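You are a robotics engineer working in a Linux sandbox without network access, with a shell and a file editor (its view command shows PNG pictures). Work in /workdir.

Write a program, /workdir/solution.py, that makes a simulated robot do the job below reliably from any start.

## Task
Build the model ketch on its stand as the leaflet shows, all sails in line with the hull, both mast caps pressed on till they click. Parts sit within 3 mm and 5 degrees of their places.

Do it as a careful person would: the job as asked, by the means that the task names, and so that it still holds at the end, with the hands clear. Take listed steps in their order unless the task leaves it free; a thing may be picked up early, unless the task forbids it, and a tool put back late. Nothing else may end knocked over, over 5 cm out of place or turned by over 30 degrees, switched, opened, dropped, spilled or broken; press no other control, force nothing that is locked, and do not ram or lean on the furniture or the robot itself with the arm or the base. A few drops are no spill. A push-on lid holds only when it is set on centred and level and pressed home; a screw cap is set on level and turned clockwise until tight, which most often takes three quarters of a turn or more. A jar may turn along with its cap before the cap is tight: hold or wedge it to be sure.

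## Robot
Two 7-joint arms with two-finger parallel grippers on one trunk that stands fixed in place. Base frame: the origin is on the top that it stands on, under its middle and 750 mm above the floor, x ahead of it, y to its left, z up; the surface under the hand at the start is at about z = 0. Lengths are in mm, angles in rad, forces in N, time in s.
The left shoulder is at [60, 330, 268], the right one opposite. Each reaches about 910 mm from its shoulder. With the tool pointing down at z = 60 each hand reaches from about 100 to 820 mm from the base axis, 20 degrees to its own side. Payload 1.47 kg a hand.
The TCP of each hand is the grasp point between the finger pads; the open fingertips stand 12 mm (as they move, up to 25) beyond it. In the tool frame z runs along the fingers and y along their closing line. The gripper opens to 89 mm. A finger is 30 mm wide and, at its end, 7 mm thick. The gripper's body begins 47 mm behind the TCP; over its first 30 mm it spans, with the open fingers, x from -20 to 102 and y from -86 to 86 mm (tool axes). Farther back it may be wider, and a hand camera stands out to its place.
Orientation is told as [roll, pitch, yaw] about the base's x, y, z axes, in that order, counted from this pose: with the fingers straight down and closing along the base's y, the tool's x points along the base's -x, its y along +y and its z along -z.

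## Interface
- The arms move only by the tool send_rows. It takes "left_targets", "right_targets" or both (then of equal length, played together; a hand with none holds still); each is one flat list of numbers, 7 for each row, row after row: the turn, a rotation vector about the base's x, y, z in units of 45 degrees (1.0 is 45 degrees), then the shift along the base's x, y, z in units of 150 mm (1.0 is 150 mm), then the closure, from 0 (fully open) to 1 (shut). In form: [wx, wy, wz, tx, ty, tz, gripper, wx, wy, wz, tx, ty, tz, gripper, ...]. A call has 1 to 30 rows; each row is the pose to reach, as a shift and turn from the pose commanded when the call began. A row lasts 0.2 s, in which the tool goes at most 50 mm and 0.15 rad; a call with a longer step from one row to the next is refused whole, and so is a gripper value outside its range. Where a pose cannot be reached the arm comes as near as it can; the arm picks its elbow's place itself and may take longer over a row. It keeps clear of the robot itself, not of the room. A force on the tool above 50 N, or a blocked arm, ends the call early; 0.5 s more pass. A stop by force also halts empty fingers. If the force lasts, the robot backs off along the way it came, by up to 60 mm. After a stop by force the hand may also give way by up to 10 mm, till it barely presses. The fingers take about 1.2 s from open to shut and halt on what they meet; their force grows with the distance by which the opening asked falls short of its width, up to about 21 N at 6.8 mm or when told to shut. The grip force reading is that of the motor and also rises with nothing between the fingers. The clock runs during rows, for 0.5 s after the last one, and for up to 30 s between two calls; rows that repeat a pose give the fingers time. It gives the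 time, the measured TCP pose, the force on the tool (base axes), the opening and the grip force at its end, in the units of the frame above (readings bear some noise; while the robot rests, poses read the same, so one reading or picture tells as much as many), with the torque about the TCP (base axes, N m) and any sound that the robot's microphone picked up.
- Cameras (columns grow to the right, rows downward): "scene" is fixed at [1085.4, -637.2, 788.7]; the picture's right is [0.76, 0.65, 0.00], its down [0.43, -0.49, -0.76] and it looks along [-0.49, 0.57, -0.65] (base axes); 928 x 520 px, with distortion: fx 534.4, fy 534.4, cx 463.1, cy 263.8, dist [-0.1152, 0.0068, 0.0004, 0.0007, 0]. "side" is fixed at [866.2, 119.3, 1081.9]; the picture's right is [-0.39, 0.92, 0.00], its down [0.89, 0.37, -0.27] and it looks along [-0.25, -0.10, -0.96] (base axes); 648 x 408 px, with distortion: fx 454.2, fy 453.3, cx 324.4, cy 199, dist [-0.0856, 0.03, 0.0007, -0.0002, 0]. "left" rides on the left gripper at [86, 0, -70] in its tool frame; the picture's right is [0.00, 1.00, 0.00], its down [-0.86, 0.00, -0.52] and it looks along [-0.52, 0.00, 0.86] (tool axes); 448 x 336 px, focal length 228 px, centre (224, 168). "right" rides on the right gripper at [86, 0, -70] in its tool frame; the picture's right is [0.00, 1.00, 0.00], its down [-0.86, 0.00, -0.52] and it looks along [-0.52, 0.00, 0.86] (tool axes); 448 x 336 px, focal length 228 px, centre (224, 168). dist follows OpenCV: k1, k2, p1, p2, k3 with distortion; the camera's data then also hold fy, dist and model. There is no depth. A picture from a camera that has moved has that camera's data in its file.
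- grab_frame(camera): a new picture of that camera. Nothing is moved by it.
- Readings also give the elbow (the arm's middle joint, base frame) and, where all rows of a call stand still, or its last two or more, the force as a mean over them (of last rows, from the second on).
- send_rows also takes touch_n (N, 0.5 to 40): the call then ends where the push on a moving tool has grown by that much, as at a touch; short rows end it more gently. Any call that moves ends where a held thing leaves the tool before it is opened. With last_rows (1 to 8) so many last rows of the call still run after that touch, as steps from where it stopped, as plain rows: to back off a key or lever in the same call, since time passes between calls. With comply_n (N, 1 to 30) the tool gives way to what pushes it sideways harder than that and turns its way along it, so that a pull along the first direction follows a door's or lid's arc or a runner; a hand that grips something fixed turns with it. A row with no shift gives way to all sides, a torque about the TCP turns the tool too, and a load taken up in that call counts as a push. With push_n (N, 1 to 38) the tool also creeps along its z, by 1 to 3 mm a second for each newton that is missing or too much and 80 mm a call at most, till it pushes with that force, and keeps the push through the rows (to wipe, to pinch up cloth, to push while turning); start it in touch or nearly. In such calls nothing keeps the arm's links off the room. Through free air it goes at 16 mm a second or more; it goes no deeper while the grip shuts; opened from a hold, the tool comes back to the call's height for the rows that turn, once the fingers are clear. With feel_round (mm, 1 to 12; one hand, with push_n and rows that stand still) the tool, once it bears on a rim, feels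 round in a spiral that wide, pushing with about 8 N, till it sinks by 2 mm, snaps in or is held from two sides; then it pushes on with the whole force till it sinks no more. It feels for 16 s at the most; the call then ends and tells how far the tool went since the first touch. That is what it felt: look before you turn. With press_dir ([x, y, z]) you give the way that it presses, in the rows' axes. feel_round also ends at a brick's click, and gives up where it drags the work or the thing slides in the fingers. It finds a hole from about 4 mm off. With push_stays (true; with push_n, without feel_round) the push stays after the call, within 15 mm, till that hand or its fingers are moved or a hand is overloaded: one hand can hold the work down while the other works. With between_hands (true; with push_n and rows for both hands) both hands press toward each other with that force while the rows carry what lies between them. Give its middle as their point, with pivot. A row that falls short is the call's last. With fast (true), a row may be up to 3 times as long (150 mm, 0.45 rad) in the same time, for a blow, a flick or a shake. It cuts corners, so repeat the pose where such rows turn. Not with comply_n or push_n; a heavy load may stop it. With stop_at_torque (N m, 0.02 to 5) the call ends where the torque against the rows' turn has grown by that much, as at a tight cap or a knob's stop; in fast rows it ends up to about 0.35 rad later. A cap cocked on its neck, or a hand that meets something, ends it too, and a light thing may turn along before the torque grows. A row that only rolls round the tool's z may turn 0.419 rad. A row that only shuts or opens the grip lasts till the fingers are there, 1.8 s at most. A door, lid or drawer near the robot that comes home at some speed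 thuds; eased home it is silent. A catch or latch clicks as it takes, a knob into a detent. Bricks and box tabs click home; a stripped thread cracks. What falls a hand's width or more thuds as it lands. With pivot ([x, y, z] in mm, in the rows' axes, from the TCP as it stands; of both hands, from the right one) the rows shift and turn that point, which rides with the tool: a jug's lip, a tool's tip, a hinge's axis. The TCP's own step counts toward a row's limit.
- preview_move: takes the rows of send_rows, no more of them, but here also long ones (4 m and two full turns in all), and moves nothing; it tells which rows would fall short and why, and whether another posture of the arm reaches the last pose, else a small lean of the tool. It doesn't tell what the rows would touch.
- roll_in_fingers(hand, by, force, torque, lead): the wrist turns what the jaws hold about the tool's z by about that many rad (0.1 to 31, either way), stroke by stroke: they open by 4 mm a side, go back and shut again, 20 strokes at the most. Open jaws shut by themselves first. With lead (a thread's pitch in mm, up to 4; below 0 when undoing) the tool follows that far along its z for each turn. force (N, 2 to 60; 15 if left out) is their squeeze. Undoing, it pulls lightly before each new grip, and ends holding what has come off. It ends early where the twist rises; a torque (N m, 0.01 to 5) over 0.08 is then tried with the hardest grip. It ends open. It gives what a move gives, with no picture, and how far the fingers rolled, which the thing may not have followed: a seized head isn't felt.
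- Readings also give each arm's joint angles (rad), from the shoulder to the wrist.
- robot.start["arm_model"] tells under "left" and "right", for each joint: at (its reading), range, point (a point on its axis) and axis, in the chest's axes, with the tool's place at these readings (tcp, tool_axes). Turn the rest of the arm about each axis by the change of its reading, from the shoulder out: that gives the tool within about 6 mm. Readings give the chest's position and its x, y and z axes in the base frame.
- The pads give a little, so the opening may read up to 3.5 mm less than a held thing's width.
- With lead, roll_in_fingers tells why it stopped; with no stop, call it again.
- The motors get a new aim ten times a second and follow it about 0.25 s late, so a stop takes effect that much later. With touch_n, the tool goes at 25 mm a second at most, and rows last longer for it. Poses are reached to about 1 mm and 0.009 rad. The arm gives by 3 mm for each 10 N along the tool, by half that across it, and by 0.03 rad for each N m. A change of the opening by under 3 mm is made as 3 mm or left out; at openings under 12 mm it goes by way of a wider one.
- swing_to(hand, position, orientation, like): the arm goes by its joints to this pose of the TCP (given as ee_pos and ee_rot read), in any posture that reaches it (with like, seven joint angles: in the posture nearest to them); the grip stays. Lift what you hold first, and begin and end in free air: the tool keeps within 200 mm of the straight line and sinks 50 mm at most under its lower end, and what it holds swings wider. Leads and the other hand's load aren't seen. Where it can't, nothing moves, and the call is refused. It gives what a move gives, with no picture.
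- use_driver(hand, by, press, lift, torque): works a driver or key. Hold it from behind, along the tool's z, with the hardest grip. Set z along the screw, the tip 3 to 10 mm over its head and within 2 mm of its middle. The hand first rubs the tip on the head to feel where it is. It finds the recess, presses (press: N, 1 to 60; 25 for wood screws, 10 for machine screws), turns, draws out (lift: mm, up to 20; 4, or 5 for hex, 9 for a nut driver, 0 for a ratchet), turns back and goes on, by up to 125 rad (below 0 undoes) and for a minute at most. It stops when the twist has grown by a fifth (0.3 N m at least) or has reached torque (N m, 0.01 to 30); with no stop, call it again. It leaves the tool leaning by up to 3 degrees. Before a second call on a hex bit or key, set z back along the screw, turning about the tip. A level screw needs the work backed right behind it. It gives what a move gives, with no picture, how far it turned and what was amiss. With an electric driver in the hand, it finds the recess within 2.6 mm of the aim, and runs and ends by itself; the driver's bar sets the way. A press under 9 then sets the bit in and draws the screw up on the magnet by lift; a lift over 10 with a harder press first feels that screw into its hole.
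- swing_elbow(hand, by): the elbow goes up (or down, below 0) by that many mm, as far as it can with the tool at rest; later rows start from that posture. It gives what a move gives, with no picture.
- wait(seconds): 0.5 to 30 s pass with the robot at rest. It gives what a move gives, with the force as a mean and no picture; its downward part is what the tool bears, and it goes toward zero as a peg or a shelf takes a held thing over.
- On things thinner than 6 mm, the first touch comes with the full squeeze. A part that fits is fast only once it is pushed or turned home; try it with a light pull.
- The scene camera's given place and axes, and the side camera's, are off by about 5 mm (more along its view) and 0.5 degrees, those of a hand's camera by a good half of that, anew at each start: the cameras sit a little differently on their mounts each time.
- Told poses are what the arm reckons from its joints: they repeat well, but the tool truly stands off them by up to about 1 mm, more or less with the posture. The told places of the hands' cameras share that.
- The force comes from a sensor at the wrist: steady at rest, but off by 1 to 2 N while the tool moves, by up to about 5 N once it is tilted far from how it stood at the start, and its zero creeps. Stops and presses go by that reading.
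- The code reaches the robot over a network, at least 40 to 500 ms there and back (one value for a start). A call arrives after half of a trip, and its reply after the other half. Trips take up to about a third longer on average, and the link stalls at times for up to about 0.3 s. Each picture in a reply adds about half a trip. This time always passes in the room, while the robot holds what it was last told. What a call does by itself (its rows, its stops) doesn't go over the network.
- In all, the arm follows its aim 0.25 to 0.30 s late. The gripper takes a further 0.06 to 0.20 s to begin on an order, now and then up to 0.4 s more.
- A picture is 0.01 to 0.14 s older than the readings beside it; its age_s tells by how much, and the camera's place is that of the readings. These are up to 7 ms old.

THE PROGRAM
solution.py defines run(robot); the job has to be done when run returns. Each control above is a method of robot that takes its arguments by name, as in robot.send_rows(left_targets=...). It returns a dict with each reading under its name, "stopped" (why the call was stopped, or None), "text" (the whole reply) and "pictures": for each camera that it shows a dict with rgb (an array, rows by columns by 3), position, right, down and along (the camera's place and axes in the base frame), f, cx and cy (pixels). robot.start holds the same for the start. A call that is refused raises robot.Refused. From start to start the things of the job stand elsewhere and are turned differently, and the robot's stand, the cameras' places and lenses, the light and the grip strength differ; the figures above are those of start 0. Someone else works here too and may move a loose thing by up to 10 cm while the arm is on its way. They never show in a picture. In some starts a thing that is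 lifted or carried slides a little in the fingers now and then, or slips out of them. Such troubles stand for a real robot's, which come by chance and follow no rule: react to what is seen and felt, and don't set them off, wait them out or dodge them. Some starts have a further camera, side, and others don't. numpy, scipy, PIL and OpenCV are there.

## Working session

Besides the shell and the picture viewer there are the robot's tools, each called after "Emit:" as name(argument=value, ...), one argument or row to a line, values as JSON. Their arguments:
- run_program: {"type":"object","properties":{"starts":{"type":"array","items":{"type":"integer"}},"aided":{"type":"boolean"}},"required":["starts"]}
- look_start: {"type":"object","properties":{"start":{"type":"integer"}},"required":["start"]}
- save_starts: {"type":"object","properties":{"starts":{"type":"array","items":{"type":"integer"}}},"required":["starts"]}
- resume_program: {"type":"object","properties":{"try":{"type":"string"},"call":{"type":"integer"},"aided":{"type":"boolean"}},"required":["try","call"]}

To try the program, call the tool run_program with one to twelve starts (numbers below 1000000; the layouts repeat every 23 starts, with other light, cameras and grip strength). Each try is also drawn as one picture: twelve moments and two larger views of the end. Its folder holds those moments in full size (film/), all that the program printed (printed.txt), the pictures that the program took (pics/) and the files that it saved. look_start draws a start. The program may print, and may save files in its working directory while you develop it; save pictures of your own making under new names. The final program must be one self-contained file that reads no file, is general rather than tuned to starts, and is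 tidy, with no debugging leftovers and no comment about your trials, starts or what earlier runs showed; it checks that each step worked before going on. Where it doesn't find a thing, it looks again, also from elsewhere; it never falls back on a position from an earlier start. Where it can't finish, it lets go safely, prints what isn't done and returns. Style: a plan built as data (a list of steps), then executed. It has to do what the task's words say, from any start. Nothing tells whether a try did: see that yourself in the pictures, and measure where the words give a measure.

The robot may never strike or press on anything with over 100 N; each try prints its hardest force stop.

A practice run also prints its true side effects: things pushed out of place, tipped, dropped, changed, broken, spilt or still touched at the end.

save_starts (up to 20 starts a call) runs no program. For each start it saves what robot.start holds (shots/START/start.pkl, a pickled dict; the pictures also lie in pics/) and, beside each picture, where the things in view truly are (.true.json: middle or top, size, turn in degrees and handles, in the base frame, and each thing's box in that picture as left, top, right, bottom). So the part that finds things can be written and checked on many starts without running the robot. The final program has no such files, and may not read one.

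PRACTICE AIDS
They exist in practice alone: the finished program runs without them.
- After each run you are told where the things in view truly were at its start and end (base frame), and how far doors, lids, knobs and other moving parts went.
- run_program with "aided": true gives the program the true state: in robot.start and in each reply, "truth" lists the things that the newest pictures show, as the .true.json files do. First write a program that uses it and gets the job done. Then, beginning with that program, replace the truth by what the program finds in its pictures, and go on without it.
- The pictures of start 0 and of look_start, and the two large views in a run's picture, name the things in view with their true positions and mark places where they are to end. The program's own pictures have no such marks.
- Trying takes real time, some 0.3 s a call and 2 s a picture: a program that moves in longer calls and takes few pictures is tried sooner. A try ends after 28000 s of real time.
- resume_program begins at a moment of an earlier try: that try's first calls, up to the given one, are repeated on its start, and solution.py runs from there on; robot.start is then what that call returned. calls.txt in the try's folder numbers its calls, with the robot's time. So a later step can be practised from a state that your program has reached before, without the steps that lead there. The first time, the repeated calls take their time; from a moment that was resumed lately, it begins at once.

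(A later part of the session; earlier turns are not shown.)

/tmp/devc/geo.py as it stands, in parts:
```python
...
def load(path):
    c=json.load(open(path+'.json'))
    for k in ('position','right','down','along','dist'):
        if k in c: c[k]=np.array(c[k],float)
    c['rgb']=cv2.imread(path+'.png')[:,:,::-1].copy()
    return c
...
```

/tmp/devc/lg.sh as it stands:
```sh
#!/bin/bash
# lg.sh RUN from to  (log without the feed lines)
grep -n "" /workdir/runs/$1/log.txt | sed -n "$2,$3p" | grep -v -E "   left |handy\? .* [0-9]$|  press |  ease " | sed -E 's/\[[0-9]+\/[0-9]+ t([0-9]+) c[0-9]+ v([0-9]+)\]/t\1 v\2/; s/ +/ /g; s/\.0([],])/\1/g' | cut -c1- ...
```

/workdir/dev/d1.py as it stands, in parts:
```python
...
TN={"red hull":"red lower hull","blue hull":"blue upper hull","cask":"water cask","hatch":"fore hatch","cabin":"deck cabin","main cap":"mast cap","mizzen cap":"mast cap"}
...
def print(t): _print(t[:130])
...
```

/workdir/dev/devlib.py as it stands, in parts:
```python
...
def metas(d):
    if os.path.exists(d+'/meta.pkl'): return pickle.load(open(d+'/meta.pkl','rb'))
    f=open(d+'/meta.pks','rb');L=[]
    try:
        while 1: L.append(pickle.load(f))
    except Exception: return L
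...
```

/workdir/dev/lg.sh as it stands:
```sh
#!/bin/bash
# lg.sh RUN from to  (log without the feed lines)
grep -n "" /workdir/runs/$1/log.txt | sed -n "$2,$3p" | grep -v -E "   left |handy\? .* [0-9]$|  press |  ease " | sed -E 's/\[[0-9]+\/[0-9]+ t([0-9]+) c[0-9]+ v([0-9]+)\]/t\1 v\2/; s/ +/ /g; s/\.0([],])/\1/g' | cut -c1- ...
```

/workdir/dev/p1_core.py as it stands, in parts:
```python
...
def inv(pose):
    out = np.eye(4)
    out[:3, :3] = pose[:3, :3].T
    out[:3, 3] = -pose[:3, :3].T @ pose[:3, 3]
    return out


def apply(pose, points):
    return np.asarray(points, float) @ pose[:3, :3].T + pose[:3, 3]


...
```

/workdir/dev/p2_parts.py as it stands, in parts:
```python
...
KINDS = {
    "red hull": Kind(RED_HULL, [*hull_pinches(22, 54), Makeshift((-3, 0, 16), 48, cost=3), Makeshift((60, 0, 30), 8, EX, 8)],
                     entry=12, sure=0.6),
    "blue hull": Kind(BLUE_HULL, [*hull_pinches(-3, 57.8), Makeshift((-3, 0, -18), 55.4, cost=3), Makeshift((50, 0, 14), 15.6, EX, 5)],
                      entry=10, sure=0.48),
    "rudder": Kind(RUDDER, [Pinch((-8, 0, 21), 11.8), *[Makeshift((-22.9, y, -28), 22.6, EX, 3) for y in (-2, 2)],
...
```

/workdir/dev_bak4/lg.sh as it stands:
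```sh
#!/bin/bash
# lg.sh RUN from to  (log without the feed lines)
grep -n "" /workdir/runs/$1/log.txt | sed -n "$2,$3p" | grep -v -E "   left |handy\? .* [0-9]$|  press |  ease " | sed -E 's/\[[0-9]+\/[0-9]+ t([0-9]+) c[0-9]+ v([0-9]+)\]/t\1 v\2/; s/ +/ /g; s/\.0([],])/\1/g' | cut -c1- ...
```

```bash
cd /workdir; sed -n 251,480p dev/p9_do.py
```

```text
    def put_back(self, arm):
        """Sets the held part down where it came from or, if that has failed, on a free place just as it hangs."""
        part, room, places = arm.held, self.room(arm), [arm.source] if arm.source else []
        arm.source, downward = None, part.pose[2, :3]
        free = free_places(part, downward, self.board.pose, self.bodies(), [arm.shoulder])
        for pose, travel, support in itertools.chain(places, ((pose, 20 * EZ, None) for pose in free)):
            tools = stack(lambda s: shift(*travel * s) @ pose @ inv(part.pose), (0, 0.5, 1))
            if np.isfinite(Posture(arm.shoulder, tools).strain).all() and min(room.hand_clearance(tool, arm.opening) for tool in tools) > -5:
                return self.lay(arm, pose, travel, support)
        raise Setback(f"there is no place for the {part.name}")

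    def put(self, arm, like, views):
        """Brings the held part to its seat, lines it up by eye and feeds it in. views: earlier ones of the seat."""
        part, kind = arm.held, arm.held.kind

        def tool(back, berth=(0, 0, 0)):
            return self.goal(part) @ shift(*np.subtract(berth, np.multiply(kind.way, back))) @ like @ inv(part.pose)

        def hover(rise):
            return shift(z=rise) @ tool(kind.entry + 3, kind.berth)

        def look():
            views.append(self.check_hold(arm))
            if self.fit_seat(part, views):
                del views[:-1]

        def shortfall():
            return (tool(kind.snap) - arm.pose)[:3, 3] @ way

        for _ in range(2):
            self.move(arm, self.beside(arm, hover(10)))
            look()
            free = arm.force
            self.move(arm, hover(10))
            look()
            arm.follow([hover(10), hover(1)])
            look()
            if np.linalg.norm(arm.force - free) > 3:
                arm.follow([hover(25)], step=8)
                raise Setback(f"the {part.name} meets something on the way")
            if self.room(arm).hand_clearance(tool(kind.snap), arm.opening + 6) < -1.5:
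                raise Setback(f"the {part.name} has slid too far in the fingers")
            way = -drawing(kind, self.goal(part), 1)
            arm.follow([hover(0)])
            fed, caught = self.feed(arm, tool(kind.snap), way, kind.entry - kind.snap), max(2.5, kind.entry - kind.snap - (16 if kind.large else 5))
            if shortfall() > caught:
                look()
            note(f"    fed {fed} short {shortfall():.1f} rel {(inv(self.goal(part)) @ arm.pose @ part.pose)[:3, 3].round(1)}")
            if shortfall() <= caught:
                return self.release(arm, way, "seat")
            arm.follow([shift(*way * (shortfall() + kind.snap - kind.entry - 3)) @ arm.aim], step=8)
            views.clear()
        raise Setback(f"the {part.name} does not go in")

    def seated(self, part, proud=0.0):
        """Whether a part is in its place, or short of it by no more than `proud`. A sail's trim is left out."""
        kind, goal = part.kind, self.goal(part)
        off = apply(inv(goal), part.pose[:3, 3])
        off += np.multiply(kind.way, np.clip(-off @ kind.way, 0, proud))
        if part.parent.pivot:
            off[:2] /= 1 + part.seat[2, 3] / 80  # a mast has some play, and shows too little to tell how it leans
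        degrees = angle(part.pose[:3, 2], goal[:3, 2]) if kind.swivels else mismatch(kind, part.pose, goal)
        note(f"    error {part.name} {off.round(1)} {degrees:.1f} {np.degrees(rotvec(inv(goal) @ part.pose)).round(1)}")
        return np.linalg.norm(off) < 2.4 and degrees < kind.play

    def clear(self):
        """Gets the hands clear after a setback. What they hold goes back to where it came from."""
        for arm in self.arms:
            if self.away(arm) and not arm.held:
                arm.back_off()
        if self.stand.pose is not None:
            self.find_stand()
        for arm in self.arms:
            if arm.held:
                self.put_back(arm)

    # ---- the plan's actions

    def fit(self, part):
        """Takes a part from where it is to its seat, and makes sure that it sits there."""
        for other in self.parts.values():
            if not other.built and not other.handy and other.pose is not None and other.support != "seat":
                self.make_handy(other)
        views = []
        if part.kind.snap:
            views = self.inspect(Body(self.goal(part), part.shape, "masthead"))
            self.fit_seat(part, views)
        self.locate(part)
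        if part.support != "seat" or not self.seated(part, part.kind.snap):
            transfer = self.direct(part)
            transfers, meetings = ([transfer], []) if transfer else self.relay(part) or ([], [])
            if not transfers:
                part.handy = False
                raise Setback(f"no grasp serves for the {part.name}")
            self.take(part, transfers[0])
            for transfer, meeting in zip(transfers[1:], meetings):
                self.hand_over(transfer, meeting)
            self.put(transfer.arm, transfer.last, views)
            if self.examine(part, [self.look(transfer.arm)]) < SEEN - 0.1 or not self.seated(part, part.kind.snap):
                raise Setback(f"the {part.name} does not sit right")
        part.built, part.pivot = True, part.kind.pivot

    def check(self, part):
        """Makes sure that a part still sits in its place, and fits it again if not."""
        if not part.built or self.examine(part) < SEEN - 0.1 or not self.seated(part):
            part.built = False
            self.fit(part)

    def reach_in(self, poses, costs, opening, bodies):
        """Brings a hand to hover before the cheapest of the poses that it can come to along its fingers."""
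        found = []
        for arm in self.arms:
            room = self.room(arm, bodies)
            totals = costs + np.maximum(*(Posture(arm.shoulder, poses @ shift(z=-back)).strain for back in (0, 30)))
            for k in np.argsort(totals)[:np.isfinite(totals).sum()]:
                path = stack(lambda back: poses[k] @ shift(z=-back), (-3, 10, 30))
                if min(room.hand_clearance(pose, opening) for pose in path) > 3 and room.arm_clearance(arm.shoulder, path) > 5:
                    found.append((totals[k] + self.away(self.other(arm)), arm, poses[k]))
                    break
        if not found:
            raise Setback("no room for the hand")
        _, arm, pose = min(found, key=first)
        note(f"    reach in {arm.side} {_:.1f} tilt {angle(pose[:3, 2], -EZ):.0f}")
        self.move(arm, pose @ shift(z=-30), opening)
        return arm, pose

    def press(self, cap):
        """Presses a cap home with the shut fingertips. The push is aimed between the stand's posts, so that the boat does not tip."""
        if not cap.built:
            self.fit(cap)
        if self.clicks() > cap.clicks:
            return
        dome = apply(cap.pose, DOME)
        foot = apply(self.stand.pose, (np.clip(apply(inv(self.stand.pose), dome)[0], -48, 48), 0, 30))
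        way = unit(foot - dome)
        turns = np.array([turn(EZ, yaw) @ turn(EY, pitch) @ TOOL_DOWN for yaw in range(0, 360, 15) for pitch in range(-30, 31, 5)])
        poses = shift(*dome) @ turns @ shift(z=-DOME_RADIUS - finger_tip(0))
        arm, pose = self.reach_in(poses, (np.degrees(np.arccos((turns[:, :3, 2] @ way).clip(-1, 1))) / 10) ** 2, 0,
                                  self.bodies(cap, cap.parent))
        arm.follow([pose @ shift(z=-5)])
        arm.settle()
        free = arm.force
        arm.follow([pose @ shift(z=3)], step=1, touch_n=1.5)
        for _ in range(40):
            push = free - arm.force
            note(f"      press {(arm.pose - pose)[:3, 3].round(1)} push {push.round(1)} {arm.reply.get('heard')}")
            if self.clicks() > cap.clicks or push @ way > 30 or gap(arm.pose, pose)[0] > 14:
                break
            arm.follow([shift(*way - np.clip(0.1 * (push - way * (push @ way)), -0.7, 0.7)) @ arm.aim])
        for _ in range(8):
            if np.linalg.norm(arm.force - free) > 1:
                arm.follow([shift(*-way * 2 + (pose - arm.pose)[:3, 3] * 0.25) @ arm.aim])
                note(f"      ease {(arm.pose - pose)[:3, 3].round(1)} push {(free - arm.force).round(1)}")
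        arm.back_off()
        if self.clicks() == cap.clicks:
            cap.built = self.examine(cap) > SEEN - 0.1 and self.seated(cap, cap.kind.snap)
            raise Setback(f"the {cap.name} did not click home")

    def trim(self, sail):
        """Turns a sail into line with the hull, by shutting the fingers loosely round it from above."""
        others, beyond = [part for part in self.parts.values() if part.kind.swivels and part.parent is sail.parent], 0
        for trims in range(5):
            self.examine(sail)
            self.seated(sail)
            error = heading(inv(self.goal(sail)) @ sail.pose)
            if abs(np.radians(error)) * sail.shape.size[0] < 2.6 + 0.5 * trims:
                return
            beyond = np.clip(beyond - error * (trims > 0), -3, 3)  # the sail stops short of the fingers' middle
            line = self.goal(sail) @ turn(EZ, beyond)
            swing = max(abs(np.sin(np.radians(heading(inv(line) @ other.pose)))) for other in others)
            opening = min(FULL_OPENING, 18 + 2 * swing * (20 - sail.kind.sheet[0]))
            leans = list(itertools.product((0, 180), range(-45, 46, 15)))
            poses = np.array([line @ shift(*sail.kind.sheet) @ turn(EZ, flip) @ turn(EY, lean) @ TOOL_DOWN @ shift(z=10 - finger_tip(6))
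                              for flip, lean in leans])
            arm, pose = self.reach_in(poses, (np.array(leans)[:, 1] / 20) ** 2, opening, self.bodies())
            if not arm.follow([pose], touch_n=3):
                arm.grip(6)
                note(f"    trimmed {arm.opening} {arm.force}")
                for other in others:
                    other.pose = self.goal(other)
                arm.grip(20)
            arm.back_off()
        raise Setback(f"the {sail.name} does not stay in line")

    def carry_out(self, action, *parts):
        """Does one step, with more tries after setbacks. Gives the last setback if it could not be done."""
        trouble = None
        for _ in range(TRIES):
            try:
                if trouble:
                    self.clear()
                return getattr(self, action)(*parts)
            except (Setback, ValueError, self.robot.Refused) as setback:
                trouble = setback
                note(f"SETBACK {setback}" + ("" if isinstance(setback, Setback) else traceback.format_exc()))
        return trouble

    def withdraw(self):
        """Sets down what is still held and takes the hands away."""
        with suppress(Setback):
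            self.clear()
        for arm in self.arms:
            with suppress(Setback):
                if arm.held:
                    arm.follow([shift(z=-arm.pose[2, 3]) @ arm.aim], step=5, touch_n=3)
                    self.release(arm, -EZ, None)
                self.travel(arm, self.home(arm))


def run(robot):
    job = Job(robot)
    left, trouble = list(PLAN), job.carry_out("get_ready")
    while left and not trouble:
        note(f"== {left[0].action} {left[0].part}")
        trouble = job.carry_out(left[0].action, job.parts[left[0].part])
        if not trouble:
            left.pop(0)
    job.withdraw()
    if trouble:
        print(f"Stopped: {trouble}. Not done: " + ", ".join(f"{step.action} {step.part}" for step in left))
    else:
        print("The ketch is built.")
```

```bash
cd /workdir; cat lg.sh; ls; ls tries 2>/dev/null | tail -15; cat dev/d1.py
```

```text
__pycache__
all_truth.txt
dev
dev_bak1
dev_bak2
dev_bak3
dev_bak4
pics
runs
shots
solution.py
start0
v


# ======== development harness
import pickle, time, os, traceback, resource
cv2.setNumThreads(1)
DEV=dict(truth={},meta=[],t0=time.time(),job=None,calls=0,log=[],now=0)
TN={"red hull":"red lower hull","blue hull":"blue upper hull","cask":"water cask","hatch":"fore hatch","cabin":"deck cabin","main cap":"mast cap","mizzen cap":"mast cap"}
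def note(text,part=None):
    extra=''
    if part is not None and part.pose is not None and part.carrier is None:
        extra=' at %s hd %.1f tilt %.1f'%(middle_of(part).round(1),heading(part.pose),angle(part.pose[:3,2],EZ))
        t=DEV['truth'].get(TN.get(part.name,part.name))
        if t: extra+=' TRUE %s %s %s'%(t['centre'],t['yaw'],t['tilt'])
    line='[%d/%d t%d c%d v%d] '%(time.time()-DEV['t0'],time.process_time(),DEV['now'],DEV['calls'],len(DEV['meta']))+text+extra
    open('log.txt','a').write(line+'\n')
    if text.startswith('SETBACK') and LOUD and 'dev' not in text: print(line[:110])
class Spy:
    def __init__(s,robot): s.r=robot;s.start=robot.start;s.Refused=robot.Refused;s.see(robot.start)
    def see(s,r):
        DEV['now']=r.get('time',DEV['now'])
        for t in r.get('truth',[]) or []:
            if 'centre' in t: DEV['truth'][t['name']]=t
    def __getattr__(s,n):
        f=getattr(s.r,n)
        def call(**k):
            r=f(**k);DEV['calls']+=1;s.see(r)
            DEV['log'].append((n,{a:b for a,b in k.items() if 'targets' not in a},{a:b for a,b in r.items() if a not in ('pictures','truth','text')}))
            if r.get('heard'): note('   HEARD %s'%r['heard'])
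            if r.get('stopped') and 'touch_n' not in k: note('   STOPPED %s'%r['stopped'][:90])
            return r
        return call
def state(job):
    return dict(arms=[(a.mount.pose.copy(),DEV['told'][a.side],a.shoulder,a.closure,a.offset) for a in job.arms],
        bodies={b.name:(None if b.pose is None else b.pose.copy(),b.carrier,getattr(b,'built',False),getattr(b,'support',None),getattr(b,'handy',None),getattr(b,'tumbled',None)) for b in [job.stand,job.board,job.holders,job.leaflet,*job.parts.values()]})
def look(self):
    self.settle()
    picture=self.robot.grab_frame(camera=self.side)["pictures"][self.side]
    DEV['meta'].append(0);pickle.dump(dict(side=self.side,tool=self.pose,open=self.opening,cam={k:(cv2.imencode('.png',v)[1] if k=='rgb' else v) for k,v in picture.items()},state=state(DEV['job']),truth=dict(DEV['truth'])),open('meta.pks','ab'))
    return self.view(picture)
Arm.look=look
_init=Workplace.__init__
def init(self,robot):
    _init(self,robot);DEV['job']=self;DEV['told']={a.side:a.mount.pose.copy() for a in self.arms}
Workplace.__init__=init
LOUD=True;STOP=None;EXTRA=None
_carry=Job.carry_out
def carry(self,action,*parts):
    if STOP and (action,*[p.name for p in parts])==STOP:
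        if EXTRA: EXTRA(self)
        return Setback('dev stop')
    return _carry(self,action,*parts)
_search=Workplace.search
def search(self,part,*a):
    if DEV.get('lost',0)>=LOST: raise Setback('dev: no more searching')
    try: return _search(self,part,*a)
    except Setback as e:
        DEV['lost']=DEV.get('lost',0)+('nowhere' in str(e));raise
Workplace.search=search;LOST=1
_print=print
def print(t): _print(t[:130])
Job.carry_out=carry
_run=run
def run(robot):
    try: _run(Spy(robot))
    except Exception: print(traceback.format_exc()[-500:]);note(traceback.format_exc())
    note('END rss %d MB'%(resource.getrusage(resource.RUSAGE_SELF).ru_maxrss/1024))
    pickle.dump(DEV['log'],open('calls.pkl','wb'))cat: lg.sh: No such file or directory
```

```bash
cd /workdir; cat dev/t15.py dev/t45.py dev/t50.py dev/show.py 2>/dev/null || cat t15.py t45.py t50.py show.py
```

```text
from devlib import *
exec(open("d1.py").read());print=_print
import glob,time
def metas(d):
    if os.path.exists(d+'meta.pkl'): return pickle.load(open(d+'meta.pkl','rb'))
    f=open(d+'meta.pks','rb');L=[]
    try:
        while 1: L.append(pickle.load(f))
    except Exception: return L
def job_of(run,k=-1,refit=True):
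    "job in the state of view k, with all views"
    d=glob.glob('/workdir/runs/%s/'%run)[0]
    L=metas(d)
    class R: start=pickle.load(open('../shots/0/start.pkl','rb'))
    job=Job(R());job.views=[];job.L=L
    S=L[k]['state']
    for a,s in zip(job.arms,S['arms']): a.mount.pose=s[0].copy();a.pose=a.aim=job.home(a)
    for b in [job.stand,job.board,job.holders,job.leaflet,*job.parts.values()]:
        x=S['bodies'][b.name];b.pose,b.carrier,b.built=x[:3]
        if len(x)>3: b.support,b.handy,b.tumbled=x[3:]
        elif isinstance(b,Part) and b.kind.holder is not None: b.support='holder'
        if b.built: b.pivot=b.kind.pivot
    for e in L:
        cam=dict(e['cam']);cam['rgb']=cv2.imdecode(cam['rgb'],1);a=job.arms[('left','right').index(e['side'])]
        job.views.append(View(cam,a.mount,e['tool'],e['side'],e['open']))
    if run.startswith('025'):
        a=job.arms[1];views=[v for v in job.views if v.side==a.side];stand=Body(job.stand.pose,STAND)
        fit([(v,b) for v in views for b in [stand,*fingers_of(v)]],{stand:(2,2,1,.1,.1,.5),a.mount:(1,1,1,.35,.35,.35)},job.bodies(job.stand),(5,4,3,2,2))
    g=np.array([4.8,.05,.12])
    for v in job.views: v.balance(job.board.pose,job.bodies(),g);g=v.grey
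    DEV['truth']=L[k]['truth'];DEV['job']=job
    return job
def note(text,part=None): print(text,'' if part is None else middle_of(part).round(1),flush=True)
def silhouette(view,body):
    m=np.zeros(view.size[::-1],np.uint8);P=view.place(body)
    for s in body.shape.solids:
        c=apply(P,s.corners);c=c[c[:,2]>15]
        if len(c)>2: cv2.fillConvexPoly(m,cv2.convexHull(np.int32(view.pixels(c).clip(-2000,2000)*8)),1,shift=3)
    return m>0
STARTS=(0,1,2,3,5,6,8,10,11,12,15,19)
if __name__=='__main__':
  out={}
  for s in STARTS:
    job=job_of('025_start%d'%s);known=job.bodies();row=[]
    for n in ('red hull','blue hull','cask','hatch','dinghy','cabin','lifebuoy','main cap'):
        p=job.parts[n];t=DEV['truth'][TN.get(n,n)];c=np.array(t['centre'])
        vs=[v for v in job.views if v.inside(v.project(c),10) and (c-v.pose[:3,3])@v.pose[:3,2]>0]
        vs=sorted(vs,key=lambda v:np.linalg.norm(v.pose[:3,3]-c))[:4]
        if 'hull' in n: poses=[shift(*c)@turn(EZ,t['yaw']+a)@shift(*-p.shape.middle) for a in (-1,0,1)]
        else: poses=[shift(*c)@turn(EZ,a)@align(r,-EZ)@shift(*-p.shape.middle) for r in rests_of(p.kind) if r[2]<-.99 or p.kind.symmetry==ROUND and r[2]<.9 for a in range(0,360,20)]
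        sc=recognise(p,vs,known,job.board.pose,poses,4)
        row.append('%s %.2f/%.0f'%(n[:4],sc,np.linalg.norm(middle_of(p)-c)))
        out[s,n]=p.pose
    print(s,*row,flush=True)
  pickle.dump(out,open('poses.pkl','wb'))
  for n,k in KINDS.items(): print(n,[r.round(1).tolist() for r in rests_of(k)])
import devlib;devlib.note=note
"offline dry run of the whole plan from the truth files"
from t15 import *
import devlib,json
def T(s):
    out={}
    for f in sorted(glob.glob('/workdir/shots/%d/*.true.json'%s)+glob.glob('/workdir/shots/%d/*/*.true.json'%s)):
        t=json.load(open(f));t=t if isinstance(t,list) else t.get('things',t)
        for x in t:
            if 'centre' in x: out.setdefault(x['name'],x)
    return out
def job_for(s):
    class R: start=pickle.load(open('../shots/%d/start.pkl'%s,'rb'))
    job=Job(R());t=T(s);m=t['long mast']['centre']
    job.set_board(shift(m[0]-25,m[1]-410,11)@turn(EZ,90));job.stand.pose=job.board.pose
    pic=R.start['pictures']['scene'];job.leaflet.pose=find_leaflet([View(pic,Body(camera_pose(pic)))],job.board.pose)
    for a in job.arms: a.pose=a.aim=job.home(a);a.wind=float(Posture(a.shoulder,a.pose).wind)
    for n in ('red hull','blue hull','cask','hatch','dinghy','cabin','lifebuoy','main cap'):
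        p=job.parts[n];x=t[TN.get(n,n)];c=np.array(x['centre'],float)
        pose=shift(*c)@turn(EZ,x['yaw'])@(turn(EY,90) if x['tilt']>80 else np.eye(4))@shift(*-p.shape.middle)
        p.pose=lowered(p.shape,pose,ground(job.board.pose,c))
        if 5<x['tilt']<80:
            L=leaning(job.board.pose,p.shape,pose)
            if L: p.pose=min(L,key=lambda q:abs(angle(q[:3,2],EZ)-x['tilt']))
    return job
row=[]
devlib.note=lambda t,p=None: None
Job.locate=lambda s,p:None
def fly(job,arm,goal,what):
    try: route(arm,goal,job.room(arm))
    except NoWay: row.append('NOWAY(%s)'%what)
    arm.pose=arm.aim=goal;arm.wind=float(Posture(arm.shoulder,goal).wind)
def take(s,p,t):
    arm=t.arm;p.pose=p.pose@t.first;tool=p.pose@t.grasp;o=s.other(arm);o.pose=o.aim=s.home(o);o.wind=float(Posture(o.shoulder,o.pose).wind)
    arm.opening=t.opening;fly(s,arm,tool@shift(z=-BACK_OFF),'to '+p.name)
    arm.pose=arm.aim=shift(*s.way_out(p))@tool;arm.opening=t.pinch.width
    p.pose,p.support,arm.held,p.handy=inv(t.grasp),None,p,False
def lay(s,arm,pose,tr,sup):
    p=arm.held;fly(s,arm,shift(z=20+25*p.kind.large)@pose@inv(p.pose),'lay '+p.name)
    arm.pose=arm.aim=pose@inv(p.pose)@shift(z=-BACK_OFF);arm.held=None;p.pose=pose;p.support=sup
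    row.append('%s>%s'%(p.name[:5],middle_of(p)[:2].round().astype(int)))
Job.take=take;Job.lay=lay
if __name__=='__main__':
  for s in map(int,sys.argv[1:]):
    job=job_for(s);t0=time.time();row.clear()
    for p in job.parts.values():
        if p.pose is None: continue
        for o in job.parts.values():
            if not o.built and not o.handy and o.pose is not None: job.make_handy(o)
        tr=job.direct(p)
        if not tr or tr.cost>13: row.append('[%s %s]'%(p.name,tr and '%.0f'%tr.cost))
        if tr:
            take(job,p,tr);a=tr.arm;k=p.kind
            fly(job,a,shift(z=10)@job.goal(p)@shift(*np.subtract(k.berth,np.multiply(k.way,k.entry+3)))@tr.last@inv(p.pose),'put '+p.name)
            a.pose=a.aim=job.goal(p)@tr.last@inv(p.pose)@shift(z=-BACK_OFF);a.held=None
        p.pose=job.goal(p);p.built=True;p.support='seat'
    print(s,*row,'%.0fs'%(time.time()-t0),flush=True)
"roam test"
from t15 import *
import devlib
def case(run,n,ks,state,reach,centre=None):
    job=job_of(run,state);p=job.parts[n];views=[job.views[k] for k in ks];known=job.bodies(p);t=job.L[ks[-1]]['truth'][TN.get(n,n)]
    p.support,p.tumbled,p.carrier='ground',True,None;c=np.array(t['centre'],float);t0=time.time();row=[]
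    sw=Swarm(p.kind,views,known,job.board.pose)
    for pose in sw.guesses(np.r_[c[:2]+(30,-20),50] if reach[0]>60 else c+(5,-5,5),reach,3):
        s0=sw.scores(pose[None,:3,:3],apply(pose,p.shape.centroid)[None],1.0)[0]
        seek(p,views,known,[pose],(4,4,4),(4,4,4,6,6,6))
        row.append('%.2f>%.2f d%.0f hd%.0f t%.0f'%(s0,likeness(p,views,known),np.linalg.norm(middle_of(p)-c),heading(p.pose),angle(p.pose[:3,2],EZ)))
    print(run[4:],n,len(ks),'true',t['yaw'],t['tilt'],'|',' | '.join(row),'%.0fs'%(time.time()-t0),flush=True)
    return sw
if __name__=='__main__':
  W=(150,150,60);N=(40,40,40);ims=[]
  for a in [('033_start63','foresail',range(216,221),220,W),('033_start63','foresail',(214,215),220,N),('033_start64','small sail',range(153,156),155,W),('033_start64','small sail',(156,157),155,N),
    ('033_start65','topsail',range(194,197),196,W),('033_start65','topsail',(192,193),196,N),('033_start58','topsail',range(206,210),209,W),('033_start58','topsail',(210,211),209,N)]:
    sw=case(*a);ims.append(cv2.resize(np.uint8(np.dstack([sw.layers[1]*127+128]*3)),None,fx=.6,fy=.6))
  tile(ims,4,'/workdir/v/a.png',1,list(range(8)))
"show.py RUN 'v1,v2' 'names' [scale w h lines]"
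from devlib import *
SH={'stand':STAND,'board':BOARD,'holders':HOLDERS,'leaflet':LEAFLET,**{n:k.shape for n,k in KINDS.items()}}
def bodies_at(L,k):
    return {n:Body(p,SH[n],n,c) for n,(p,c,*_) in L[k]['state']['bodies'].items() if p is not None}
if __name__=='__main__':
    L,V=load_meta(sys.argv[1]);ks=eval('['+sys.argv[2]+']');names=sys.argv[3].split(',')
    a=[float(x) for x in sys.argv[4:]]+[None]*5;sc=a[0] or 3;w=int(a[1] or 150);h=int(a[2] or 130);mode=a[3] if a[3] is not None else 2
    ims=[];lab=[]
    for k in ks:
        k,j=k if isinstance(k,tuple) else (k,k)
        B=bodies_at(L,j);bs=[B[n] for n in names if n in B and B[n].carrier in (None,V[k].side)]
        for lines in {2:(False,True),1:(True,),0:(False,)}[mode]:
            ims.append(overlay(V[k],bs,fingers_of(V[k]),sc,(w,h),1.25,lines));lab.append(k)
    tile(ims,int(a[4] or max(1,1800//(w*sc))),'/workdir/v/a.png',1,lab)
```

```bash
cd /workdir/dev; cat lg.sh; ls ../runs | tail -12; grep -n "== fit topsail" ../runs/033_start63/log.txt; awk '/== fit topsail/{f=1} f{print; n++} n>42{exit}' ../runs/033_start63/log.txt | cut -c1-170
```

```text
#!/bin/bash
# lg.sh RUN from to  (log without the feed lines)
grep -n "" /workdir/runs/$1/log.txt | sed -n "$2,$3p" | grep -v -E "   left |handy\? .* [0-9]$|  press |  ease " | sed -E 's/\[[0-9]+\/[0-9]+ t([0-9]+) c[0-9]+ v([0-9]+)\]/t\1 v\2/; s/ +/ /g; s/\.0([],])/\1/g' | cut -c1-${4:-170}
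032_start5
032_start7
033_start53
033_start54
033_start58
033_start61
033_start62
033_start63
033_start64
033_start65
033_start66
033_start68
316:[1953/234 t1461 c1067 v195] == fit topsail
[1953/234 t1461 c1067 v195] == fit topsail
[1969/234 t1479 c1078 v197]   examined topsail holder 2 views 0.72 (0.73) at [360.3 256.3  41.9] hd 90.2 tilt 1.0 TRUE [360.0, 256.0, 41.0] 90.0 1
[1970/235 t1479 c1078 v197]   take topsail left cost 1.9 tilt 1 grasp [ 0.  0. 64.] z [ 0.  0. -1.] x [-1.  0.  0.] open 31.6
[1979/235 t1490 c1084 v198]     hover 0.77 at [359.8 256.   41.9] hd 90.1 tilt 1.0 TRUE [360.0, 256.0, 41.0] 90.0 1
[1985/235 t1496 c1089 v199]     gripped 13.6 force [-0.3 -0.5 -0.1]
[1993/236 t1501 c1094 v201]     held [0.43 0.17] gain [ 0.13 -0.08]  opening 13.6 moved [-0.1  0.9  0.2] [-1.3 -0.2  0.9] force [-0.3 -0.8 -0.8]
[1999/236 t1506 c1098 v202]     held [0.45 0.17] gain [ 0.07 -0.05]  opening 13.6 moved [0.1 0.3 0.3] [-0.6 -0.1  1.4] force [-0.4 -0.4 -0.6]
[1999/236 t1506 c1098 v202]     seat 0.53 0.53 0.00  moved [-0.5 -0.1 -0. ] [ 0.1 -0.2 -0. ]
[2004/236 t1508 c1101 v203]     held [0.53 0.17] gain [ 0.03 -0.09]  opening 13.6 moved [0.  0.4 0.4] [-0.2 -0.2  0.9] force [-0.5 -0.5 -0.4]
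[2004/237 t1508 c1101 v203]     seat 0.42 0.16 0.16  moved [ 0.  -0.  -0.1] [-0.  0.  0.]
[2011/237 t1511 c1104 v204]     held [0.52 0.16] gain [ 0.05 -0.06]  opening 13.6 moved [-0.6  0.4 -0.1] [-0.6 -0.3  1.1] force [-0.6 -0.5 -0.5]
[2011/238 t1511 c1104 v204]     seat 0.37 0.16 0.37  moved [-0.1 -0.1 -0. ] [-0.  0. -0.]
[2037/238 t1521 c1113 v204]       left 25.4 against 0.7 across [ 0.  -1.1 -0. ] aside [-0.  -0.1 -0. ] None
[2039/238 t1522 c1114 v204]       left 21.3 against 0.8 across [ 0.2 -0.3 -0. ] aside [-0.  -0.4 -0. ] stop
[2040/238 t1523 c1115 v204]       left 21.2 against 3.0 across [ 0.1 -0.8 -0. ] aside [ 0.  -0.5 -0. ] None
[2044/238 t1525 c1117 v204]       left 21.3 against 1.1 across [ 0.2 -0.1 -0. ] aside [ 0.1 -0.9 -0. ] None
[2046/238 t1526 c1118 v204]       left 21.1 against 3.6 across [-0.1  0.1  0. ] aside [ 0.1 -0.9 -0. ] None
[2046/238 t1526 c1118 v204]     fed True short 21.1 rel [-1.4 -0.2 21.1]
[2059/238 t1539 c1129 v206]     seat 0.33 0.31 0.32  moved [-0.3  0.5 -0.2] [-0.1 -0.3 -0. ]
[2060/239 t1539 c1129 v206]   examined topsail seat 2 views 0.23 (0.47) at [ 452.9 -108.9  234.4] hd 97.4 tilt 2.1 TRUE [346.0, -118.0, 15.0] -161.0 87
[2060/239 t1539 c1129 v206]     error topsail [-0.7  0.4 -1.1] 1.4 [-1.3  0.4  6.9]
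[2060/239 t1539 c1129 v206] == fit foresail
[2074/240 t1557 c1140 v208]   examined foresail holder 2 views 0.67 (0.68) at [440.5 188.2  85.9] hd 90.0 tilt 1.6 TRUE [440.0, 189.0, 84.0] 90.0 3
[2075/240 t1557 c1140 v208]   take foresail right cost 0.0 tilt 2 grasp [15.   0.  88.5] z [ 0.  0. -1.] x [1. 0. 0.] open 21
[2086/240 t1577 c1151 v209]     hover 0.68 at [440.2 188.3  86. ] hd 90.3 tilt 1.7 TRUE [440.0, 189.0, 84.0] 90.0 3
[2090/240 t1584 c1156 v210]     gripped 2.8 force [ 0.  -0.6  0. ]
[2097/240 t1587 c1161 v212]     held [0.64 0.67] gain [0.04 0.03]  opening 2.8 moved [-0. -0. -0.] [ 0.  -0.1 -0. ] force [ 0.3 -0.4 -0.2]
[2099/241 t1590 c1163 v212]    STOPPED stopped in row 3 (right hand): the held thing left the tool; the commanded pose is now the
[2099/241 t1590 c1163 v212] SETBACK the foresail slipped out
[2124/253 t1603 c1173 v214]   review blue hull 0.59 [1.6 0.4]
[2142/253 t1635 c1187 v216]   examined foresail holder 2 views 0.19 (0.21) at [440.7 182.2  86.6] hd 89.2 tilt 0.4 TRUE [449.0, 199.0, 87.0] 91.0 14
[2161/259 t1654 c1204 v221]   search foresail 5 views perch 0 [0.22, 0.21, 0.2, 0.19]
[2173/259 t1669 c1212 v223]     lead 0.20 0.07
[2173/259 t1669 c1212 v223]   examined foresail ground 2 views 0.15 (0.20) at [402.4 268.4  12.5] hd -1.7 tilt 91.1 TRUE [449.0, 199.0, 87.0] 91.0 14
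[2179/261 t1679 c1220 v225]     lead 0.27 0.28
[2184/262 t1684 c1224 v226]     lead 0.22 0.30
[2184/262 t1684 c1224 v226]   examined foresail ground 3 views 0.26 (0.30) at [ 4.687e+02  3.217e+02 -2.000e-01] hd 136.0 tilt 90.1 TRUE [449.0, 199.0, 87.0] 91.0 14
[2195/263 t1700 c1234 v228]     lead 0.35 0.27
[2195/263 t1700 c1234 v228]   examined foresail ground 2 views 0.28 (0.38) at [510.2 326.4  10.7] hd -136.2 tilt 83.0 TRUE [449.0, 199.0, 87.0] 91.0 14
[2248/272 t1768 c1280 v238]   search foresail 10 views perch 0 [0.28, 0.26, 0.24, 0.22]
[2263/272 t1791 c1290 v240]     lead 0.32 0.17
[2263/272 t1791 c1290 v240]   examined foresail ground 2 views 0.28 (0.32) at [ 386.4 -450.2   11.7] hd 90.1 tilt 90.1 TRUE [449.0, 199.0, 87.0] 91.0 14
[2273/273 t1802 c1298 v242]     lead 0.30 0.14
```

```bash
cd /workdir/dev; python show.py 033_start63 '200,201,202,203' 'topsail,long mast,large sail' 1.5 300 260 2 4
```

```text
(no output)
```

View /workdir/v/a.png

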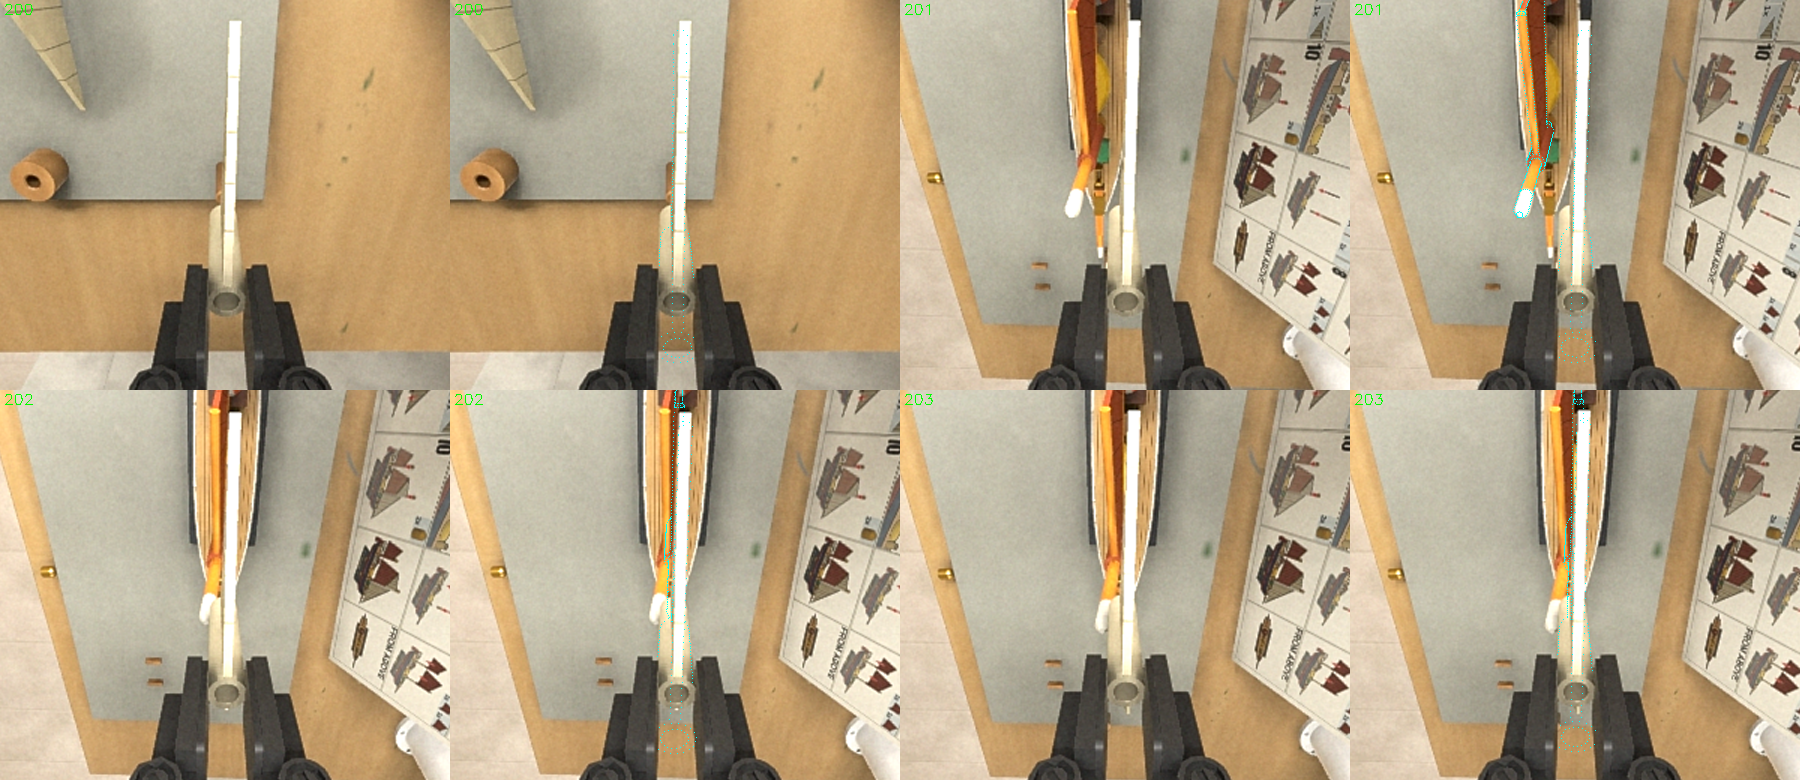

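```bash
cd /workdir/dev; python show.py 033_start63 '(198,198),(199,199),(200,200)' 'topsail' 2 200 260 2 6; python - <<'E'
import pickle
L=pickle.load(open('/workdir/runs/033_start63/calls.pkl','rb'))
for i in range(1083,1095):
    n,k,r=L[i];print(i,n,k,r.get('left_ee_pos'),r.get('left_opening'),r.get('left_ft_force'),(r.get('stopped') or '')[:50])
E
```

```text
1083 grab_frame {'camera': 'left'} None None None 
1084 send_rows {} [360.8, 293.5, 120.3] 31.6 [-0.4, -0.5, -0.2] 
1085 send_rows {'touch_n': 5} [360.0, 294.0, 75.0] 31.6 [-0.3, -0.7, -0.3] 
1086 send_rows {} [360.1, 293.9, 75.2] 31.6 [-0.4, -0.6, -0.4] 
1087 grab_frame {'camera': 'left'} None None None 
1088 send_rows {} [360.2, 294.0, 75.3] 13.6 [-0.3, -0.5, -0.1] 
1089 send_rows {} [360.2, 294.0, 75.3] 13.6 [-0.2, -0.7, -0.2] 
1090 grab_frame {'camera': 'left'} None None None 
1091 send_rows {} [360.2, 294.1, 158.0] 13.6 [-0.3, -0.7, -0.7] 
1092 send_rows {} [360.2, 294.2, 157.6] 13.6 [-0.3, -0.8, -0.8] 
1093 grab_frame {'camera': 'left'} None None None 
1094 send_rows {} [400.6, 48.3, 298.4] 13.6 [-0.4, -0.6, -0.8] 
```

View /workdir/v/a.png

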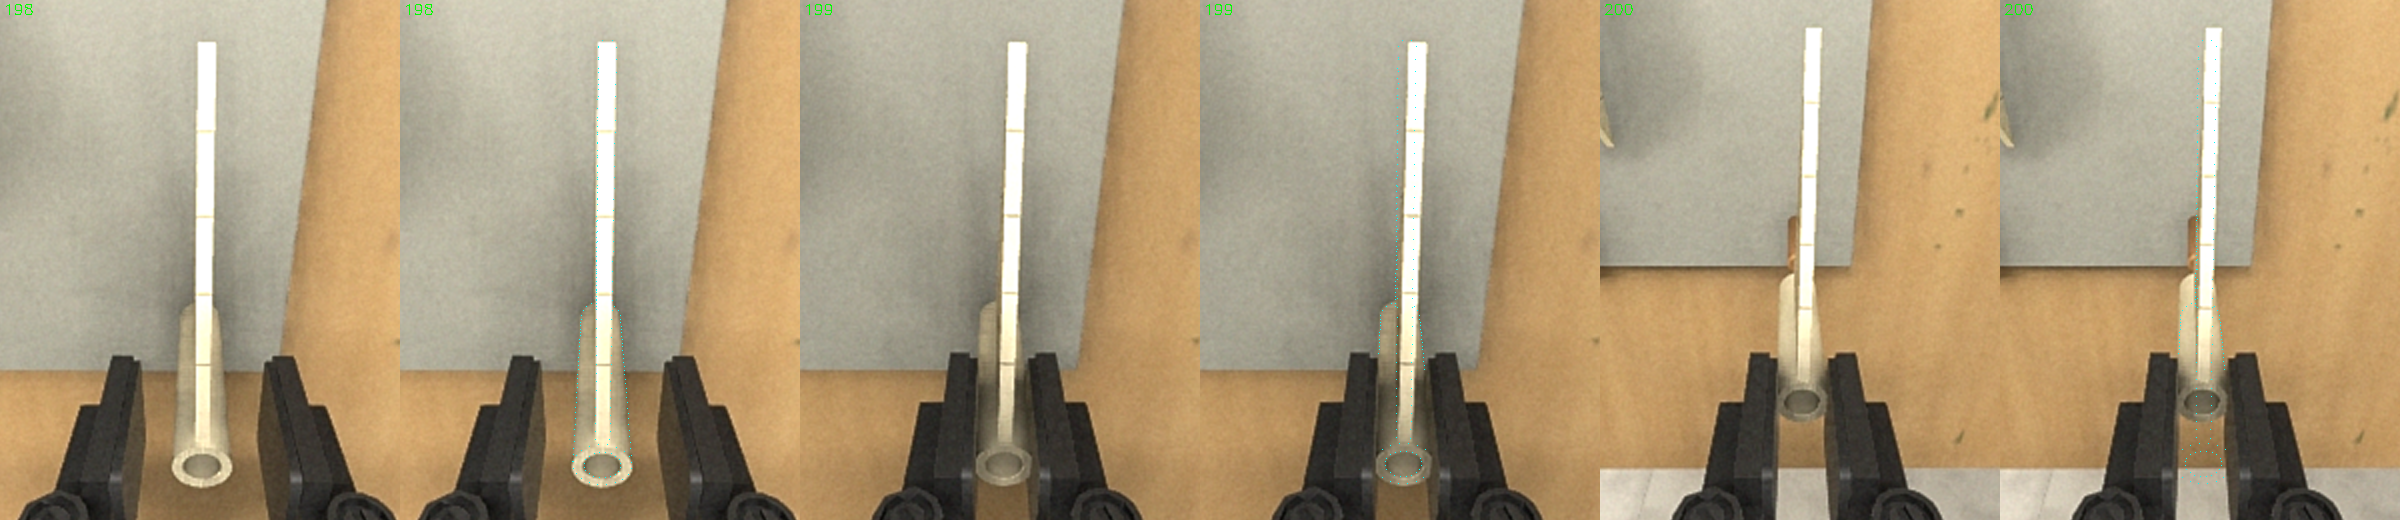

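```bash
cd /workdir/dev; cat devlib.py | head -60; cat > t51.py <<'E'
"true in-hand slides in the logged runs"
from t15 import *
runs=sorted(glob.glob('/workdir/runs/03[0-3]_*'))
ev=[];n=0
for d in runs:
    try: L=metas(d+'/')
    except Exception: continue
    cur=None
    for k,e in enumerate(L):
        held=[(nm,x) for nm,x in e['state']['bodies'].items() if x[1]==e['side']]
        if not held: 
            if not any(x[1] for x in e['state']['bodies'].values()): cur=None
            continue
        nm,x=held[0];t=e['truth'].get(TN.get(nm,nm))
        if not t or 'cap' in nm: continue
        loc=apply(inv(e['tool']),np.array(t['centre'],float))
        if cur is None or cur[0]!=nm: cur=[nm,k,loc,loc,t['centre']];n+=1;continue
        if t['centre']==cur[4]: continue
        cur[4]=t['centre']
        if np.linalg.norm(loc-cur[3])>2.2:
            nx=L[min(k+1,len(L)-1)]['state']['bodies'][nm]
            sh=KINDS[nm].shape
            fit_=(apply(nx[0],sh.middle)-apply(x[0],sh.middle)).round(1) if nx[1]==x[1] else None
            print(d[14:],nm,cur[1],k,'true',(loc-cur[3]).round(0),'fit',fit_,'g',(e['tool'][2,:3]*-1).round(1));ev.append((d[14:],nm,cur[1],k))
            cur[3]=loc
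print(n,'carries');pickle.dump(ev,open('slides.pkl','wb'))
E
timeout 550 python t51.py
```

```text
import pickle,sys,os,json
import numpy as np
np.set_printoptions(precision=2,suppress=True,linewidth=170)
from tile import tile
G={}
for f in ('p1_core.py','p2_parts.py','p3_view.py','p4_fit.py','p5_arm.py','p6_plan.py','p7_find.py','p8_job.py','p9_do.py'):
    f=os.path.join(os.path.dirname(os.path.abspath(__file__)),f)
    if os.path.exists(f): exec(compile(open(f).read(),f,'exec'),globals())
def tool_of(e):
    T=np.eye(4);T[:3,:3]=e['R'];T[:3,3]=e['p'];return T@TOOL_DOWN
def load_log(path):
    L=pickle.load(open(path,'rb')); M={};told={}
    for side in ('left','right'):
        ms=[inv(tool_of(e))@camera_pose(e['cam']) for e in L if e['side']==side]
        if not ms: continue
        m=np.eye(4);m[:3,3]=np.median([x[:3,3] for x in ms],0);m[:3,:3]=Rotation.from_matrix([x[:3,:3] for x in ms]).mean().as_matrix()
        told[side]=m;M[side]=Body(m.copy())
    V=[View(e['cam'],M[e['side']],camera_pose(e['cam'])@inv(told[e['side']]),e['side'],e.get('open',88.8)) for e in L]
    return L,V,M
def overlay(v,bodies,blockers=(),scale=3,crop=None,gain=1.0,lines=True):
    im=cv2.resize(np.clip(v.rgb[:,:,::-1]*float(gain),0,255).astype(np.uint8),None,fx=scale,fy=scale,interpolation=cv2.INTER_CUBIC)
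    allp=[]
    for b in bodies:
        idx,px,n,l=v.edges(b,list(blockers)+list(bodies))
        allp.append(px)
        if lines:
          for p in (px+.5)*scale-.5:
            cv2.circle(im,(int(round(p[0])),int(round(p[1]))),1 if scale>2 else 0,(255,0,255) if b.name=='finger' else (255,255,0),-1)
    if crop:
        p=allp[0]; c=(p.min(0)+p.max(0))/2 if len(p) else v.centre
        w,h=crop; x=int(np.clip(c[0]-w/2,0,v.size[0]-w));y=int(np.clip(c[1]-h/2,0,v.size[1]-h))
        im=im[int(y*scale):int((y+h)*scale),int(x*scale):int((x+w)*scale)]
    return im
def ortho(v,T,x0,x1,y0,y1,s=5,grid=10,gain=1.0):
    "picture rectified on plane z=0 of frame T; x right, y up"
    X,Y=np.meshgrid(np.arange(x0,x1,1/s),np.arange(y1,y0,-1/s))
    P=apply(T,np.stack([X,Y,0*X],-1))
    px=v.project(P).astype(np.float32)
    im=cv2.remap(np.clip(v.rgb[:,:,::-1]*float(gain),0,255).astype(np.uint8),px[...,0],px[...,1],cv2.INTER_CUBIC)
    o=im.copy()
    for x in range(int(np.ceil(x0/grid))*grid,int(x1),grid):
        cv2.line(o,(int((x-x0)*s),0),(int((x-x0)*s),im.shape[0]),(255,255,0),1)
        if x%(2*grid)==0: cv2.putText(im,str(x),(int((x-x0)*s)+1,10),0,.38,(0,255,0),1)
    for y in range(int(np.ceil(y0/grid))*grid,int(y1),grid):
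        cv2.line(o,(0,int((y1-y)*s)),(im.shape[1],int((y1-y)*s)),(255,255,0),1)
        if y%(2*grid)==0: cv2.putText(im,str(y),(0,int((y1-y)*s)-1),0,.38,(0,255,0),1)
    return cv2.addWeighted(im,.7,o,.3,0)
def metas(d):
    if os.path.exists(d+'/meta.pkl'): return pickle.load(open(d+'/meta.pkl','rb'))
    f=open(d+'/meta.pks','rb');L=[]
    try:
        while 1: L.append(pickle.load(f))
    except Exception: return L
def load_meta(run):
    import glob
    L=metas(sorted(glob.glob('/workdir/runs/%s*/'%run))[0]);V=[]
    for e in L:
        cam=dict(e['cam']);cam['rgb']=cv2.imdecode(cam['rgb'],1)
        k=('left','right').index(e['side']);a=e['state']['arms'][k]
        V.append(View(cam,Body(a[0].copy()),e['tool'] if 'tool' in e else camera_pose(cam)@inv(a[1]),e['side'],e['open']))
030_start1 red hull 35 37 true [-4.  0.  3.] fit [-3.9 -0.1  2.6] g [-0.  0.  1.]
030_start10 blue hull 41 42 true [-5. -1.  2.] fit [ 0.1  0.  -0.3] g [-0.8 -0.2  0.6]
030_start10 blue hull 41 43 true [-14.  -3.  15.] fit [0.  0.1 0.4] g [-0.8 -0.2  0.6]
030_start10 blue hull 41 44 true [ 4.  1. -6.] fit [ 0.2 -0.1 -0.1] g [-0.8 -0.2  0.6]
030_start10 blue hull 41 45 true [ 3. -1. -5.] fit None g [-0.8 -0.2  0.6]
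030_start4 red hull 33 38 true [-1. -1.  2.] fit [ 0.  -0.1 -0.1] g [-0.  0.  1.]
030_start4 red hull 51 56 true [-1. -1.  2.] fit [ 0.2  0.  -0.3] g [ 0. -0.  1.]
032_start7 dinghy 135 141 true [ 1. -1.  3.] fit [ 0.4 -0.1  0. ] g [0.  0.9 0.5]
032_start7 large sail 206 209 true [1. 3. 3.] fit [-0.2  1.2  0.3] g [ 0.5 -0.   0.9]
033_start53 red hull 36 38 true [-3. -0.  2.] fit [-1.2 -0.   1.4] g [-0. -0.  1.]
033_start53 blue hull 47 49 true [-3. -0. -0.] fit [-2.7 -0.  -0.7] g [0. 0. 1.]
033_start53 topsail 179 180 true [0. 3. 8.] fit [-0.5  3.   0.3] g [0. 0. 1.]
033_start54 topsail 178 180 true [-1.  2. -0.] fit [-0.1  2.5 -0. ] g [-0.2 -0.   1. ]
033_start63 topsail 199 200 true [ 2. -0. 19.] fit [-0.1  0.9  0.2] g [ 0. -0.  1.]
033_start65 cask 74 77 true [1. 1. 1.] fit [-0.1 -0.1 -0. ] g [-0.1  0.   1. ]
033_start65 hatch 85 87 true [1. 1. 3.] fit [ 1.  -0.1  0.2] g [-0.1 -0.   1. ]
033_start65 dinghy 96 99 true [0. 3. 0.] fit [ 0.1  0.  -0.2] g [-0.  0.  1.]
033_start65 lifebuoy 118 125 true [ 0. -0. -5.] fit None g [0. 0. 1.]
033_start65 long mast 156 158 true [ 0.  2. -0.] fit [-0.2  0.2  0. ] g [ 0. -0.  1.]
274 carries
```

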